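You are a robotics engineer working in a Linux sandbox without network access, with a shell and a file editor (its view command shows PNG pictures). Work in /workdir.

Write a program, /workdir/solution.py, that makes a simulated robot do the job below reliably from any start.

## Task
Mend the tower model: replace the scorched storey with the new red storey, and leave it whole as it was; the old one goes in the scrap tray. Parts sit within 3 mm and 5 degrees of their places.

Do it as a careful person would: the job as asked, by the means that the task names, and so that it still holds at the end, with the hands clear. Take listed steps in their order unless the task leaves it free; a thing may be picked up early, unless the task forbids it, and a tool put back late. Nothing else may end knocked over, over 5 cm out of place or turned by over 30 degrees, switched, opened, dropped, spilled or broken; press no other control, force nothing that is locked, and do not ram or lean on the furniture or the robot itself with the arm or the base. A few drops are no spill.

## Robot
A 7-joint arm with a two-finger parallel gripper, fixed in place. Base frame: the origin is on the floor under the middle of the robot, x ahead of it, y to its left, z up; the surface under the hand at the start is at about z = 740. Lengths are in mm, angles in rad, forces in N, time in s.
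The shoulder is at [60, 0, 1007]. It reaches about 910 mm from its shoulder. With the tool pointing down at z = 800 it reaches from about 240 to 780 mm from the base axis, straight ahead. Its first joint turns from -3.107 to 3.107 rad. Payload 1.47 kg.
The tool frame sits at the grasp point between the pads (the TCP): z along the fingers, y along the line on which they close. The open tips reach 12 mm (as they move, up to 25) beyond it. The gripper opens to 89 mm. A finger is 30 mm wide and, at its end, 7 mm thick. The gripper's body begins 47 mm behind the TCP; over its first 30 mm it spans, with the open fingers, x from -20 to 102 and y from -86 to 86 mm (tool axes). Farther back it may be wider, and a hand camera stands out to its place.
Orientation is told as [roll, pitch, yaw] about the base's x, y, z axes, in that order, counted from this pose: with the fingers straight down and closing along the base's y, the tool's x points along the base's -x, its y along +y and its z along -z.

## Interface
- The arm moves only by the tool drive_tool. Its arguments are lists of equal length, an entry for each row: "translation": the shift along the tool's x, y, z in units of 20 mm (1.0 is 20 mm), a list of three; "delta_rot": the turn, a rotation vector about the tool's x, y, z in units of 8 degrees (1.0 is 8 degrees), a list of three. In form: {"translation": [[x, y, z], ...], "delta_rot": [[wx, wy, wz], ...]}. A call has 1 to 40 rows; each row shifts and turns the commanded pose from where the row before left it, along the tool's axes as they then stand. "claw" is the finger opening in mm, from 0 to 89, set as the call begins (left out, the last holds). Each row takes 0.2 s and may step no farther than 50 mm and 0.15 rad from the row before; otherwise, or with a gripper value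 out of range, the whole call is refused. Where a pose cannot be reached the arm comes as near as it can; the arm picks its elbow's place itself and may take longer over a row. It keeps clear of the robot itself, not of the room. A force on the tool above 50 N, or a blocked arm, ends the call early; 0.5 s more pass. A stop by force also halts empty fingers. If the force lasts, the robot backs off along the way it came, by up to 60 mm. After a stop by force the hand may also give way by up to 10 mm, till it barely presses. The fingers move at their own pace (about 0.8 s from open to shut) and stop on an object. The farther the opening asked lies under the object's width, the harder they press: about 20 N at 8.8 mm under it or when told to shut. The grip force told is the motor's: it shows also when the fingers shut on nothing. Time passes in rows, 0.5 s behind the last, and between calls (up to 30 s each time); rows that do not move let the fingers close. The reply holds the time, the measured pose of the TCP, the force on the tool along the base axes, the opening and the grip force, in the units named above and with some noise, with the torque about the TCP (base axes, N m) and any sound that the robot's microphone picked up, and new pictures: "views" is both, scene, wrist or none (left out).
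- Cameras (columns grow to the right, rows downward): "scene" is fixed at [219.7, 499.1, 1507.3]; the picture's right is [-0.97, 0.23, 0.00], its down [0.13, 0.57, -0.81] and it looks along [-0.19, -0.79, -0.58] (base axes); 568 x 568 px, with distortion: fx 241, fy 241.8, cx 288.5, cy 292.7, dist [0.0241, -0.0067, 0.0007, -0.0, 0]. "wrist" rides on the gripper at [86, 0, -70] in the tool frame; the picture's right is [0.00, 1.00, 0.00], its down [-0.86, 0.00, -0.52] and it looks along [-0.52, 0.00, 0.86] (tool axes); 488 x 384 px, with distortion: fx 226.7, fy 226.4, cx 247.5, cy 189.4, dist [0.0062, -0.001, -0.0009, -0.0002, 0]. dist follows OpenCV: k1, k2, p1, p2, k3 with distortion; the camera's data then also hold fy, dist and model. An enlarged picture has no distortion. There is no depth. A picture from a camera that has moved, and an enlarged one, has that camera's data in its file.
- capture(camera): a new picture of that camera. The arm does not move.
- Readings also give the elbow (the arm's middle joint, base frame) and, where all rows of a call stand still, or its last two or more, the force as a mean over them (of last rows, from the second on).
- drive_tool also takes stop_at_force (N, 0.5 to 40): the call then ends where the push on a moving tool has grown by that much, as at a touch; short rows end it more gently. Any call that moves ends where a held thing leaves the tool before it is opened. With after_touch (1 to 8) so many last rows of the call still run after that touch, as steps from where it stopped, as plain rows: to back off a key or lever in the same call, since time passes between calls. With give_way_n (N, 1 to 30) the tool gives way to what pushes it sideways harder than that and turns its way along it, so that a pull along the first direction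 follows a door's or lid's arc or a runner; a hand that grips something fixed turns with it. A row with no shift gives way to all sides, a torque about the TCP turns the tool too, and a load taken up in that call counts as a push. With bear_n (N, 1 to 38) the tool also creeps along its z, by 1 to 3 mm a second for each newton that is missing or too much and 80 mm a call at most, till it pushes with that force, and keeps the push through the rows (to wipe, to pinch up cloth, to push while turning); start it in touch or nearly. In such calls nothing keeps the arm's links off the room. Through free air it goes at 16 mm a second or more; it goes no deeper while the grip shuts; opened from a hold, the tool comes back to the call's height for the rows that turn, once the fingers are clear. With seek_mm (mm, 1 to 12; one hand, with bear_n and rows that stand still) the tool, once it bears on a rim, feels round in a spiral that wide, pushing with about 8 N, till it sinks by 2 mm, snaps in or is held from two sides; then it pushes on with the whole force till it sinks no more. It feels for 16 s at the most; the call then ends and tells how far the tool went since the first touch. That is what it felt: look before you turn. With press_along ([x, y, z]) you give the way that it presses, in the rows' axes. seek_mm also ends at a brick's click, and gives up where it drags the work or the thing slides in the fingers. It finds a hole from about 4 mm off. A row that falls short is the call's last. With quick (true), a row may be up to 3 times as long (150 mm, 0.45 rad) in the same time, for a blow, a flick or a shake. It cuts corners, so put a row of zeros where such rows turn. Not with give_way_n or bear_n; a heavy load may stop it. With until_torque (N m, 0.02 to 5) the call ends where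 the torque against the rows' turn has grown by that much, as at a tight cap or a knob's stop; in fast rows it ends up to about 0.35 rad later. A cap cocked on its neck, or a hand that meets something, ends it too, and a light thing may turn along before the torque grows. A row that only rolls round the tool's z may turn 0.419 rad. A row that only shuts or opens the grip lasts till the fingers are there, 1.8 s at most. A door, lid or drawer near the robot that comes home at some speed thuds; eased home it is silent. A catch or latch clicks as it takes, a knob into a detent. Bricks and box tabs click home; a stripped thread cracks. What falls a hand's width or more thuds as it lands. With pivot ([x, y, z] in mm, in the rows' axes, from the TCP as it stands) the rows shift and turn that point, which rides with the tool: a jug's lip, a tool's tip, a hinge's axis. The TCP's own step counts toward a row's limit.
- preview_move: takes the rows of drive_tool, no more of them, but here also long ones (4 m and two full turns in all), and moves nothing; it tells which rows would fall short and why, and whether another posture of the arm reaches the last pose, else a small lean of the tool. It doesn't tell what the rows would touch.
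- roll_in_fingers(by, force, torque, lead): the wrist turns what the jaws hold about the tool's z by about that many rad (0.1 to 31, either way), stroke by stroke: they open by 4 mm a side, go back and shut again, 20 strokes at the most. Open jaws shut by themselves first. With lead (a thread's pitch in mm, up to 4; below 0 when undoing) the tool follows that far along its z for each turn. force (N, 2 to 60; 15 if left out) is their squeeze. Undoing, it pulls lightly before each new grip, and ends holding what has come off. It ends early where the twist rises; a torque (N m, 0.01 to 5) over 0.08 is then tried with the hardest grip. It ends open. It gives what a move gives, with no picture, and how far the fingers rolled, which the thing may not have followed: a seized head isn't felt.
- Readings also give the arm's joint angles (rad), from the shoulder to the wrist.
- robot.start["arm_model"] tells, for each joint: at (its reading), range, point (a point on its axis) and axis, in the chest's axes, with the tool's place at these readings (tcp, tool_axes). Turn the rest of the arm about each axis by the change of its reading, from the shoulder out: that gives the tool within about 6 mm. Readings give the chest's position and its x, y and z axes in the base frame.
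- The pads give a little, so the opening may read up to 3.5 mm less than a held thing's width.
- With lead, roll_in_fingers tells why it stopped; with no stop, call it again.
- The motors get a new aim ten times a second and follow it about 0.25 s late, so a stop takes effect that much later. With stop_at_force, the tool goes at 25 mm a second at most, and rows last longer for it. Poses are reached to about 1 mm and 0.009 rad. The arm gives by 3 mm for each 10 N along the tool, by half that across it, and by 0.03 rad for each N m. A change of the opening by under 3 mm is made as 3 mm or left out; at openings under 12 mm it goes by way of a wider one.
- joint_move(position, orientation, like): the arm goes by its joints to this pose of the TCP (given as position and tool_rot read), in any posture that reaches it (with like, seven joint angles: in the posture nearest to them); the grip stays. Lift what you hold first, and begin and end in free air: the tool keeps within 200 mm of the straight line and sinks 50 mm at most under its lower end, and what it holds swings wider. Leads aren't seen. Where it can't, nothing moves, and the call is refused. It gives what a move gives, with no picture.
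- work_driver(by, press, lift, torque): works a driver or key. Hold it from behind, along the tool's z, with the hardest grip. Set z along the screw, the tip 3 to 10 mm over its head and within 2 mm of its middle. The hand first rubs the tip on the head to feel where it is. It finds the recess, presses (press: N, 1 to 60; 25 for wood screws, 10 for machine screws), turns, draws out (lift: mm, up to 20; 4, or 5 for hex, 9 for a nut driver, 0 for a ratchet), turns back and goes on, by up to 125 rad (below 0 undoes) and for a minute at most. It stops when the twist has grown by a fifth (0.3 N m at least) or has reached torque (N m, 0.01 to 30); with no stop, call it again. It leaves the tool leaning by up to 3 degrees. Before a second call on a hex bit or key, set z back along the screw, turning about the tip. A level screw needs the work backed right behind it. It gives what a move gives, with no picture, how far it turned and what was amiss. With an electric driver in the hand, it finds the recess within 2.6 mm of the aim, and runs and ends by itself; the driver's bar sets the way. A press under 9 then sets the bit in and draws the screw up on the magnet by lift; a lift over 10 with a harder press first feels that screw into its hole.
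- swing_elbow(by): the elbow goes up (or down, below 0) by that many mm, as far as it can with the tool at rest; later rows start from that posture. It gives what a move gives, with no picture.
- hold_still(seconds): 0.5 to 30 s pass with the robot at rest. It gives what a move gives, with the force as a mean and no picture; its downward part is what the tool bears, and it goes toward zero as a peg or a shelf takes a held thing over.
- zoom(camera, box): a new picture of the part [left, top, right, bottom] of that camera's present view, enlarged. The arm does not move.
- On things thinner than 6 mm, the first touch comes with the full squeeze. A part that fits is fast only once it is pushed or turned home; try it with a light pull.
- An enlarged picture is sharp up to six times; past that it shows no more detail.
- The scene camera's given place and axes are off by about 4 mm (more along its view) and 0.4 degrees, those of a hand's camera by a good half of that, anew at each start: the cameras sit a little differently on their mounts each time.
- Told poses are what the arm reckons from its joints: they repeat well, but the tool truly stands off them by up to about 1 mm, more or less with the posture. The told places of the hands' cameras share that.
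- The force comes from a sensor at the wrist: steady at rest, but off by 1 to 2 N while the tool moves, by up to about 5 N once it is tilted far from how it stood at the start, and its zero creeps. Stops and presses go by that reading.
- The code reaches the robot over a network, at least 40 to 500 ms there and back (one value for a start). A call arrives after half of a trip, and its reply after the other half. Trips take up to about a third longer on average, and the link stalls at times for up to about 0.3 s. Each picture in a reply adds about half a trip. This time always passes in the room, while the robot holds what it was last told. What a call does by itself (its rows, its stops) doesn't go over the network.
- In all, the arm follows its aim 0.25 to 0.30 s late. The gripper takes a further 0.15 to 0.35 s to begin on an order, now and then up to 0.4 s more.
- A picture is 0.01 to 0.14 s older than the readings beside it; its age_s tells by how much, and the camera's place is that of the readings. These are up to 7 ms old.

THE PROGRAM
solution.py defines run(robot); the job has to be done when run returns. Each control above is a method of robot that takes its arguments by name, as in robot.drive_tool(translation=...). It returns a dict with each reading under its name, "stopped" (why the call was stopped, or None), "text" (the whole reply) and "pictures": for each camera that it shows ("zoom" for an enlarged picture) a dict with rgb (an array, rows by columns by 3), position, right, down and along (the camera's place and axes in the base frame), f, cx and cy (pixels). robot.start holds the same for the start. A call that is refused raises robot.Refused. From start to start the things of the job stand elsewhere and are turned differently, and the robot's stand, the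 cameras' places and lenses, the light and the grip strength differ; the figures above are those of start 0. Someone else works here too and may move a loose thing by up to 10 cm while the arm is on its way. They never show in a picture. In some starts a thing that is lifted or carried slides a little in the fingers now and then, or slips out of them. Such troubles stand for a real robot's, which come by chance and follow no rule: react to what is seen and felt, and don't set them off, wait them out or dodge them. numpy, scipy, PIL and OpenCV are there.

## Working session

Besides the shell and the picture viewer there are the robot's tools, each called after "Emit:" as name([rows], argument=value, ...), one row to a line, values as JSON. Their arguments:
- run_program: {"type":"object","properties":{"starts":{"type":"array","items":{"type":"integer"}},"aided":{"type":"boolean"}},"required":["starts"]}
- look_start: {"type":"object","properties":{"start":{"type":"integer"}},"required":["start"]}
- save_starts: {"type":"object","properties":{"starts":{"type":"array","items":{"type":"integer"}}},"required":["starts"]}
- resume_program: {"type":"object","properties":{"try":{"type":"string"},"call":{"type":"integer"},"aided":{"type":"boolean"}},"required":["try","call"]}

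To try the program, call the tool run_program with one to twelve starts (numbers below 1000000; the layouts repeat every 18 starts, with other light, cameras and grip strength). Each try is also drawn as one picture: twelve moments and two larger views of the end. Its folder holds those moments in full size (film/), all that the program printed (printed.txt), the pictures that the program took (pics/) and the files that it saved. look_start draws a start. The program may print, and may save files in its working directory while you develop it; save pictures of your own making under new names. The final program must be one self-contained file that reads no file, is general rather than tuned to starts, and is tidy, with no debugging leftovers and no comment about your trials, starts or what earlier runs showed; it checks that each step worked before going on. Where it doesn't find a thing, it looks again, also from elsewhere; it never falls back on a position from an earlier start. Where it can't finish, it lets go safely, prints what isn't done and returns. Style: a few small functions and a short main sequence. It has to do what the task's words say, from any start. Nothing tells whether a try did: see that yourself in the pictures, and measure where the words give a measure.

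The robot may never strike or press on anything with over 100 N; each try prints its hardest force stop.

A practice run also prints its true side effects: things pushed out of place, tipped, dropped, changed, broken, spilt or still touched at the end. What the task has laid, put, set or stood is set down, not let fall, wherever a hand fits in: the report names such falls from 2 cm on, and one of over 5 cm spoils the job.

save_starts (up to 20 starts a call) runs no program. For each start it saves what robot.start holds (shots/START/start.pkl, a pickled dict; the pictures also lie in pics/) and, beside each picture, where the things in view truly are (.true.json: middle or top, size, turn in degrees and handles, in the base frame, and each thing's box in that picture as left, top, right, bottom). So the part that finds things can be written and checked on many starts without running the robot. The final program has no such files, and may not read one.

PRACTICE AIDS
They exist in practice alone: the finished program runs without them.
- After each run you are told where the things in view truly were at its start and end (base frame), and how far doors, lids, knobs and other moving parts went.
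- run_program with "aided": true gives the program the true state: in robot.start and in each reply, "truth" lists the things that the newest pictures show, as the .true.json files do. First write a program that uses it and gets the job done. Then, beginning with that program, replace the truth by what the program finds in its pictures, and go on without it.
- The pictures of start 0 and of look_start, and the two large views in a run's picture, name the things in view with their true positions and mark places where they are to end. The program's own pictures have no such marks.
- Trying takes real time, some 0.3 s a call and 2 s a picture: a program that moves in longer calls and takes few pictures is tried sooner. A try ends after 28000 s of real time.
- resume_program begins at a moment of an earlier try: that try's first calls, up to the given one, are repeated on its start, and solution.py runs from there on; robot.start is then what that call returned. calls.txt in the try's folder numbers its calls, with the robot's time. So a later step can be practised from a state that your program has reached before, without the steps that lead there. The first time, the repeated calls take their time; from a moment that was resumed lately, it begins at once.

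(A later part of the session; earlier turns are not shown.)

```bash
cd /workdir && sed -n 22,62p runs/009_start2/log.txt | cut -c1-200
```

```text
  27.5 #22 best_fit scrap tray n=2 0.31 0.00 [303.9 -638.4 739.8] yaw -44.7 tilt 0.0 ERR [-0.1 -9.4 -0.2] 90.3 truetilt 0 (0.1s)
  27.5 #22 spot ('scrap tray', False) (0.7s)
  27.5 #23 route ['[298 -181 1062]'] (0.0s)
  31.1 #24    drive 1 {'claw': 89} [298.5, -182.4, 1062.9] [-0.005, 0.396, 2.484] F [-0.1, 0.0, 0.1] op 88.8 j7 0.583  
  31.1 #26 best_fit scrap tray n=6 0.38 0.00 [97.7 -16.4 740.3] yaw 90.0 tilt 0.0 ERR [-206.3 612.6 0.3] -135.0 truetilt 0 (0.2s)
  31.1 #26 best_fit scrap tray n=2 0.40 0.00 [97.8 -14.8 740.4] yaw 90.2 tilt 0.0 ERR [-206.2 614.2 0.4] -134.8 truetilt 0 (0.1s)
  31.1 #27 best_fit scrap tray n=6 0.31 0.00 [299.6 -635.1 739.8] yaw -135.3 tilt 0.0 ERR [-4.4 -6.1 -0.2] -0.3 truetilt 0 (0.2s)
  31.1 #27 best_fit scrap tray n=2 0.36 0.00 [299.5 -635.4 739.2] yaw -135.3 tilt 0.0 ERR [-4.5 -6.4 -0.8] -0.3 truetilt 0 (0.1s)
  31.1 #27 spot ('scrap tray', False) (0.7s)
  31.1 #28 route ['[220 -339 1062]'] (0.0s)
  34.6 #29    drive 7 {'claw': 89} [219.8, -338.6, 1062.7] [0.002, 0.4, 2.016] F [0.0, 0.0, -0.6] op 88.8 j7 0.665  
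  34.6 #32 best_fit scrap tray n=6 0.21 0.00 [309.7 -629.9 742.3] yaw 136.2 tilt 0.0 ERR [5.7 -0.9 2.3] -88.8 truetilt 0 (0.2s)
  34.6 #32 best_fit scrap tray n=2 0.19 0.00 [309.4 -629.6 744.1] yaw 135.3 tilt 0.0 ERR [5.4 -0.6 4.1] -89.7 truetilt 0 (0.1s)
  34.6 #32 spot ('scrap tray', False) (0.3s)
  34.6 #33 route ['[438 -107 1062]'] (0.0s)
  38.9 #34    drive 11 {'claw': 89} [438.8, -106.9, 1061.4] [0.002, 0.398, 2.868] F [-0.8, -0.4, -0.2] op 88.8 j7 0.466  
  38.9 #36 best_fit scrap tray n=6 0.13 0.00 [215.1 -3.4 740.3] yaw -51.7 tilt 0.0 ERR [-88.9 625.6 0.3] 83.3 truetilt 0 (0.2s)
  38.9 #36 best_fit scrap tray n=2 0.12 0.00 [212.2 -3.7 740.2] yaw -51.2 tilt 0.0 ERR [-91.8 625.3 0.2] 83.8 truetilt 0 (0.1s)
  38.9 #37 best_fit scrap tray n=6 0.00 0.00 [494.8 -530.7 740.0] yaw 135.0 tilt 0.0 ERR [190.8 98.3 0.0] -90.0 truetilt 0 (0.1s)
  38.9 #37 best_fit scrap tray n=2 0.00 0.00 [494.8 -530.7 740.0] yaw 135.0 tilt 0.0 ERR [190.8 98.3 0.0] -90.0 truetilt 0 (0.1s)
  38.9 #37 spot ('scrap tray', False) (0.6s)
  38.9 #38 route ['[202 -96 1062]'] (0.0s)
  42.3 #39    drive 7 {'claw': 89} [202.0, -95.1, 1061.3] [0.0, 0.408, 2.548] F [-0.1, -0.1, -0.2] op 88.8 j7 0.614  
  42.3 #41 best_fit scrap tray n=6 0.00 0.00 [61.7 -1.9 740.0] yaw 170.9 tilt 0.0 ERR [-242.3 627.1 -0.0] -54.1 truetilt 0 (0.2s)
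  42.3 #41 best_fit scrap tray n=2 0.00 0.00 [61.4 -1.8 739.9] yaw 170.9 tilt 0.0 ERR [-242.6 627.2 -0.1] -54.1 truetilt 0 (0.1s)
  42.3 #41 spot ('scrap tray', False) (0.3s)
  42.3 #42 route ['[298 -181 1062]'] (0.0s)
  46.6 #43    drive 13 {'claw': 89} [298.4, -182.2, 1062.7] [0.388, 0.068, -2.384] F [0.3, -0.1, 0.0] op 88.8 j7 -0.517  
  46.6 #45 best_fit scrap tray n=6 0.27 0.00 [127.5 -60.7 740.2] yaw -180.0 tilt 0.0 ERR [-176.5 568.3 0.2] -45.0 truetilt 0 (0.2s)
  46.6 #45 best_fit scrap tray n=2 0.25 0.00 [127.5 -61.0 740.4] yaw 179.1 tilt 0.0 ERR [-176.5 568.0 0.4] -45.9 truetilt 0 (0.1s)
  46.6 #46 best_fit scrap tray n=6 0.41 0.00 [677.3 -628.8 740.1] yaw 130.1 tilt 0.0 ERR [373.3 0.2 0.1] -94.9 truetilt 0 (0.1s)
  46.6 #46 best_fit scrap tray n=2 0.29 0.00 [676.2 -629.7 740.1] yaw 128.2 tilt 0.0 ERR [372.2 -0.7 0.1] -96.8 truetilt 0 (0.0s)
  46.6 #47 best_fit scrap tray n=6 0.30 0.00 [301.9 -642.2 735.6] yaw 133.2 tilt 0.0 ERR [-2.1 -13.2 -4.4] -91.8 truetilt 0 (0.3s)
  46.6 #47 best_fit scrap tray n=2 0.37 0.00 [302.0 -644.2 734.0] yaw 133.3 tilt 0.0 ERR [-2.0 -15.2 -6.0] -91.7 truetilt 0 (0.1s)
  46.6 #47 spot ('scrap tray', False) (0.8s)
  46.6 #48 route ['[220 -339 1062]'] (0.0s)
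  50.6 #49    drive 7 {'claw': 89} [219.8, -338.5, 1061.5] [0.398, 0.064, -2.852] F [-0.3, -0.2, -0.6] op 88.8 j7 -0.478  
  50.6 #51 best_fit scrap tray n=6 0.24 0.00 [302.9 -633.9 736.7] yaw 44.9 tilt 0.2 ERR [-1.1 -4.9 -3.3] 179.9 truetilt 0 (0.3s)
  50.6 #51 best_fit scrap tray n=2 0.23 0.00 [302.9 -634.4 736.3] yaw 44.8 tilt 0.3 ERR [-1.1 -5.4 -3.7] 179.8 truetilt 0 (0.1s)
  50.6 #52 best_fit scrap tray n=6 0.04 0.00 [-23.2 -116.6 740.2] yaw 150.3 tilt 0.0 ERR [-327.2 512.4 0.2] -74.7 truetilt 0 (0.2s)
  50.6 #52 best_fit scrap tray n=2 0.05 0.00 [-24.5 -115.9 740.2] yaw 150.5 tilt 0.0 ERR [-328.5 513.1 0.2] -74.5 truetilt 0 (0.0s)
```

```bash
cd /workdir && grep -n "Mishap\|best_fit.* n=1 0\.[0-5]\|====" runs/011_start5/log.txt | cut -c1-170 | head -20; n=$(grep -n "best_fit.*n=2[0-9]" runs/011_start5/log.txt | sed -n 2p | cut -d: -f1); sed -n "$((n-9)),$((n+8))p" runs/011_start5/log.txt | cut -c1-190
```

```text
77:  85.4 #69 bring =========== roof [165.1 -60.5 0.9] yaw 0.1 tilt 0.3 (0.4s)
110: 124.3 #100 bring =========== white storey [-180.0 0.2 1.7] yaw -0.2 tilt 0.1 (0.4s)
136: 156.1 #124 bring =========== blue storey [-0.2 -179.4 1.5] yaw -0.1 tilt 0.2 (0.5s)
165: 190.7 #151 bring =========== yellow storey [104.7 -195.1 1.3] yaw -0.2 tilt 0.3 (0.4s)
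196: 227.3 #180 bring =========== cream storey [-284.7 -134.6 1.3] yaw -0.1 tilt 0.2 (0.5s)sed: invalid option -- '9'
Usage: sed [OPTION]... {script-only-if-no-other-script} [input-file]...

  -n, --quiet, --silent
                 suppress automatic printing of pattern space
      --debug
                 annotate program execution
  -e script, --expression=script
                 add the script to the commands to be executed
  -f script-file, --file=script-file
                 add the contents of script-file to the commands to be executed
  --follow-symlinks
                 follow symlinks when processing in place
  -i[SUFFIX], --in-place[=SUFFIX]
                 edit files in place (makes backup if SUFFIX supplied)
  -l N, --line-length=N
                 specify the desired line-wrap length for the 'l' command
  --posix
                 disable all GNU extensions.
  -E, -r, --regexp-extended
                 use extended regular expressions in the script
                 (for portability use POSIX -E).
  -s, --separate
                 consider files as separate rather than as a single,
                 continuous long stream.
      --sandbox
                 operate in sandbox mode (disable e/r/w commands).
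  -u, --unbuffered
                 load minimal amounts of data from the input files and flush
                 the output buffers more often
  -z, --null-data
                 separate lines by NUL characters
      --help     display this help and exit
      --version  output version information and exit

If no -e, --expression, -f, or --file option is given, then the first
non-option argument is taken as the sed script to interpret.  All
remaining arguments are names of input files; if no input files are
specified, then the standard input is read.

GNU sed home page: <https://www.gnu.org/software/sed/>.
General help using GNU software: <https://www.gnu.org/gethelp/>.
```

```bash
cd /workdir && for s in 0 1 3 4 5 6; do echo "== $s"; grep -n "best_fit" runs/011_start$s/log.txt | grep -v "tray\|tower" | awk '{ if (match($0,/ERR \[[^]]*\]/)) { split(substr($0,RSTART+5,RLENGTH-6),a," "); if (a[1]*a[1]+a[2]*a[2]>25) print } }' | cut -c1-170 | head -4; done; sed -n 40,77p runs/011_start5/log.txt | cut -c1-180
```

```text
== 0
205: 223.2 #194 best_fit scorched storey n=22 0.74 -0.50 [564.0 -298.3 789.8] yaw 64.7 tilt 68.2 ERR [238.3 431.5 33.6] -160.3 truetilt 0 (0.1s)
206: 223.2 #194 best_fit scorched storey n=4 0.72 -0.50 [564.5 -298.5 789.1] yaw 65.1 tilt 68.0 ERR [239.0 431.4 32.9] -159.9 truetilt 0 (0.0s)
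212: 226.9 #199 best_fit scorched storey n=24 1.00 0.16 [607.7 -264.9 769.3] yaw 153.4 tilt 179.4 ERR [269.8 478.2 -13.7] -71.6 truetilt 0 (0.2s)
213: 226.9 #199 best_fit scorched storey n=4 1.00 0.59 [607.9 -264.7 738.3] yaw -26.6 tilt 0.5 ERR [269.7 478.2 -5.7] 108.4 truetilt 0 (0.0s)
== 1
== 3
== 4
== 5
== 6
238: 261.8 #227 best_fit scorched storey n=1 0.60 0.00 [367.7 -637.7 745.0] yaw -135.7 tilt 6.8 ERR [-6.0 9.1 0.9] -0.7 truetilt 0 (0.0s)
464: 438.4 #447 best_fit scorched storey n=1 0.55 -0.49 [369.9 -636.9 743.0] yaw -137.2 tilt 5.2 ERR [-6.4 10.2 -3.1] -2.2 truetilt 1 (0.0s)
531: 470.0 #512 best_fit scorched storey n=1 0.69 -0.67 [373.3 -642.9 737.5] yaw -133.7 tilt 7.3 ERR [-4.4 5.0 -2.7] 1.3 truetilt 0 (0.0s)
559: 489.1 #538 best_fit scorched storey n=1 0.69 -0.65 [374.9 -641.9 737.8] yaw -136.1 tilt 10.6 ERR [-3.9 6.2 -2.5] -1.1 truetilt 0 (0.0s)
  40.5 #34 choose roof 20 goals -> ('[0.0 0.0 32.0]', np.float64(54.0), '[0.00 -0.00 -0.09]', '[0.00 0.00 0.19]', '[165.0 -60.0 0.0] yaw 0.0 tilt 0.1') (0.1s)
  40.5 #35 route ['[533 -391 1032]'] (0.0s)
  45.0 #36    drive 9 {'claw': np.float64(76.0)} [533.7, -391.1, 1032.1] [0.002, 0.004, 2.358] F [-0.6, -0.5, 0.3] op 75.9 j7 -0.145  
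  45.0 #37 best_fit roof n=1 0.88 0.33 [532.4 -390.9 940.6] yaw -135.0 tilt 0.3 ERR [-1.5 1.0 -1.4] 0.0 truetilt 0 (0.0s)
  46.9 #38    drive 3 {} [533.1, -390.8, 1024.8] [0.0, -0.003, 2.358] F [0.0, -0.1, 0.1] op 75.9 j7 -0.147  
  46.9 #39 best_fit roof n=1 0.92 0.33 [532.5 -390.7 940.6] yaw -135.0 tilt 0.2 ERR [-1.5 1.2 -1.4] 0.0 truetilt 0 (0.0s)
  50.3 #40    drive 9 {'stop_at_force': 8} [532.3, -390.2, 972.4] [-0.009, -0.007, 2.356] F [0.2, -0.3, 0.1] op 75.9 j7 -0.183  
  51.4 #41    drive 1 {'stop_at_force': 8} [533.3, -390.9, 972.6] [0.0, -0.005, 2.356] F [0.0, -0.3, 0.2] op 75.9 j7 -0.178  
  52.4 #42    drive 1 {'stop_at_force': 8} [531.7, -391.1, 972.7] [0.0, -0.005, 2.356] F [0.2, 0.0, 0.2] op 75.9 j7 -0.18  
  53.5 #43    drive 1 {'stop_at_force': 8} [533.2, -390.9, 972.5] [0.0, -0.007, 2.356] F [0.3, -0.1, 0.1] op 75.9 j7 -0.178  
  54.5 #44    drive 1 {'stop_at_force': 8} [531.8, -391.2, 972.7] [0.0, -0.005, 2.356] F [0.3, 0.1, -0.1] op 75.9 j7 -0.18  
  55.6 #45    drive 1 {'stop_at_force': 8} [533.0, -390.8, 972.5] [0.0, -0.005, 2.356] F [0.1, -0.1, 0.1] op 75.9 j7 -0.178  
  55.6 #46 best_fit roof n=1 0.75 0.33 [532.1 -391.0 942.0] yaw -134.7 tilt 2.7 ERR [-1.0 0.4 0.0] 0.3 truetilt 0 (0.0s)
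  57.1 #47    drive 1 {'stop_at_force': 8} [532.6, -391.9, 974.8] [0.007, -0.045, 2.358] F [-0.3, -0.4, 0.1] op 75.9 j7 -0.171  
  58.1 #48    drive 1 {'stop_at_force': 8} [533.2, -392.6, 974.1] [0.007, -0.047, 2.356] F [0.0, -0.3, 0.2] op 75.9 j7 -0.171  
  59.2 #49    drive 1 {'stop_at_force': 8} [533.2, -390.8, 974.1] [0.007, -0.047, 2.356] F [0.0, -0.6, 0.2] op 75.9 j7 -0.169  
  60.2 #50    drive 1 {'stop_at_force': 8} [533.3, -392.7, 973.9] [0.007, -0.047, 2.356] F [0.0, -0.4, 0.2] op 75.9 j7 -0.169  
  61.3 #51    drive 1 {'stop_at_force': 8} [533.4, -392.5, 974.0] [0.007, -0.047, 2.356] F [0.0, -0.5, 0.1] op 75.9 j7 -0.169  
  62.5 #52    drive 1 {'stop_at_force': 8} [533.3, -391.0, 974.3] [0.007, -0.047, 2.356] F [-0.3, -0.3, 0.2] op 75.9 j7 -0.169  
  64.8 #53    drive 1 {'claw': 0.0} [533.3, -391.1, 974.4] [0.007, -0.047, 2.356] F [0.1, -0.4, 0.0] op 54.0 j7 -0.169  
  67.0 #54    drive 7 {'stop_at_force': 10} [533.2, -390.8, 999.3] [0.007, -0.045, 2.356] F [-0.1, -0.1, -0.7] op 54.0 j7 -0.155  
  67.0 #55 route ['[374 -465 999]', '[374 -465 795]'] (0.0s)
  69.3 #56    drive 6 {} [375.3, -464.7, 999.7] [-0.001, 0.002, 2.355] F [0.2, -0.3, -0.4] op 54.0 j7 -0.438  
  71.4 #57    drive 6 {} [372.6, -466.9, 795.5] [0.007, -0.002, 2.353] F [0.1, -0.2, -0.2] op 54.0 j7 -0.585  
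  71.4 #58 best_fit roof n=1 0.92 0.00 [373.1 -467.1 762.8] yaw -134.7 tilt 1.5 ERR [-1.0 1.5 -0.2] 0.3 truetilt 3 (0.0s)
  73.2 #59    drive 2 {'stop_at_force': 6} [373.9, -465.4, 786.7] [-0.012, -0.018, 2.354] F [-0.3, -0.3, -0.8] op 54.0 j7 -0.595  
  74.2 #60    drive 1 {'stop_at_force': 6} [374.1, -465.3, 787.7] [-0.012, -0.026, 2.354] F [-0.1, -0.3, -0.8] op 54.0 j7 -0.588  
  75.2 #61    drive 1 {'stop_at_force': 6} [374.7, -466.7, 788.7] [-0.012, -0.026, 2.354] F [0.0, 0.2, -0.4] op 54.0 j7 -0.588  
  76.3 #62    drive 1 {'stop_at_force': 6} [374.2, -465.2, 788.5] [-0.012, -0.026, 2.354] F [0.1, 0.1, -0.6] op 54.0 j7 -0.586  
  77.4 #63    drive 1 {'stop_at_force': 6} [374.5, -466.5, 788.3] [-0.012, -0.026, 2.354] F [0.1, -0.1, -0.6] op 54.0 j7 -0.588  
  77.4 #64 best_fit roof n=1 0.93 0.09 [374.8 -466.6 755.9] yaw -135.0 tilt 0.6 ERR [-1.4 1.2 -0.1] -0.0 truetilt 2 (0.0s)
  79.1 #65    drive 2 {'stop_at_force': 6} [374.2, -465.1, 782.2] [-0.002, -0.024, 2.355] F [0.0, -0.5, -0.4] op 54.0 j7 -0.586  
  81.9 #66    drive 11 {'stop_at_force': 5} [374.0, -465.3, 773.4] [-0.002, -0.026, 2.354] F [-0.3, 0.0, 0.7] op 54.0 j7 -0.592 stopped in row 10: the force on the tool changed by 
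  81.9 #66 release roof [165.5 -60.1 2.8] yaw -0.0 tilt 0.1
  83.5 #67    drive 1 {'claw': 72.0} [374.0, -465.3, 773.4] [-0.004, -0.018, 2.355] F [-0.1, -0.2, -0.1] op 72.1 j7 -0.597  
  85.4 #68    drive 5 {} [374.9, -465.2, 833.9] [-0.004, -0.016, 2.355] F [0.2, -0.2, 0.1] op 72.1 j7 -0.541  
  85.4 #69 best_fit roof n=1 0.97 0.33 [374.1 -465.1 739.2] yaw -134.9 tilt 0.2 ERR [-0.8 0.9 -0.8] 0.1 truetilt 0 (0.0s)
  85.4 #69 bring =========== roof [165.1 -60.5 0.9] yaw 0.1 tilt 0.3 (0.4s)
```

```bash
cd /workdir && for r in 005_start0 005_start5 006_start8 006_start9; do echo "== $r"; grep -n -i "moved\|shift" runs/$r/printed.txt | head -6 | cut -c1-200; done; ls runs/006_start8; head -30 runs/006_start8/printed.txt | cut -c1-200
```

```text
== 005_start0
1:mod seat -0.1; whi seat -0.4; blu seat -0.4; yel seat -0.5; cre seat -0.2; sco seat 0.1; MOVED red storey
== 005_start5
== 006_start8
1:mod seat -0.5; whi seat -0.5; blu seat 0.5; yel seat -0.6; cre seat -0.1; sco seat 0.3; MOVED red storey [ 542. -128.  740.] [588.0, -122.0, 760.0] 65.0
2:MOVED red storey [ 588. -122.  740.] [639.0, -118.0, 759.0] 67.0
== 006_start9
3:red seat 0.6; cre seat -1.4; yel seat -0.2; MOVED blue storey [ 287.53553391 -314.53553391  740.        ] [254.0, -359.0, 759.0] -134.0
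4:MOVED blue storey [ 257.596699   -362.47329185  740.        ] [251.0, -364.0, 759.0] -134.0
calls.txt
film
film.png
log.pkl
moves.txt
pics
printed.txt
solution.py
mod seat -0.5; whi seat -0.5; blu seat 0.5; yel seat -0.6; cre seat -0.1; sco seat 0.3; MOVED red storey [ 542. -128.  740.] [588.0, -122.0, 760.0] 65.0
MOVED red storey [ 588. -122.  740.] [639.0, -118.0, 759.0] 67.0
red seat 2.0; cre seat -0.4; yel seat -0.1; blu seat -0.3; whi seat -0.7; mod seat -0.2; 
```

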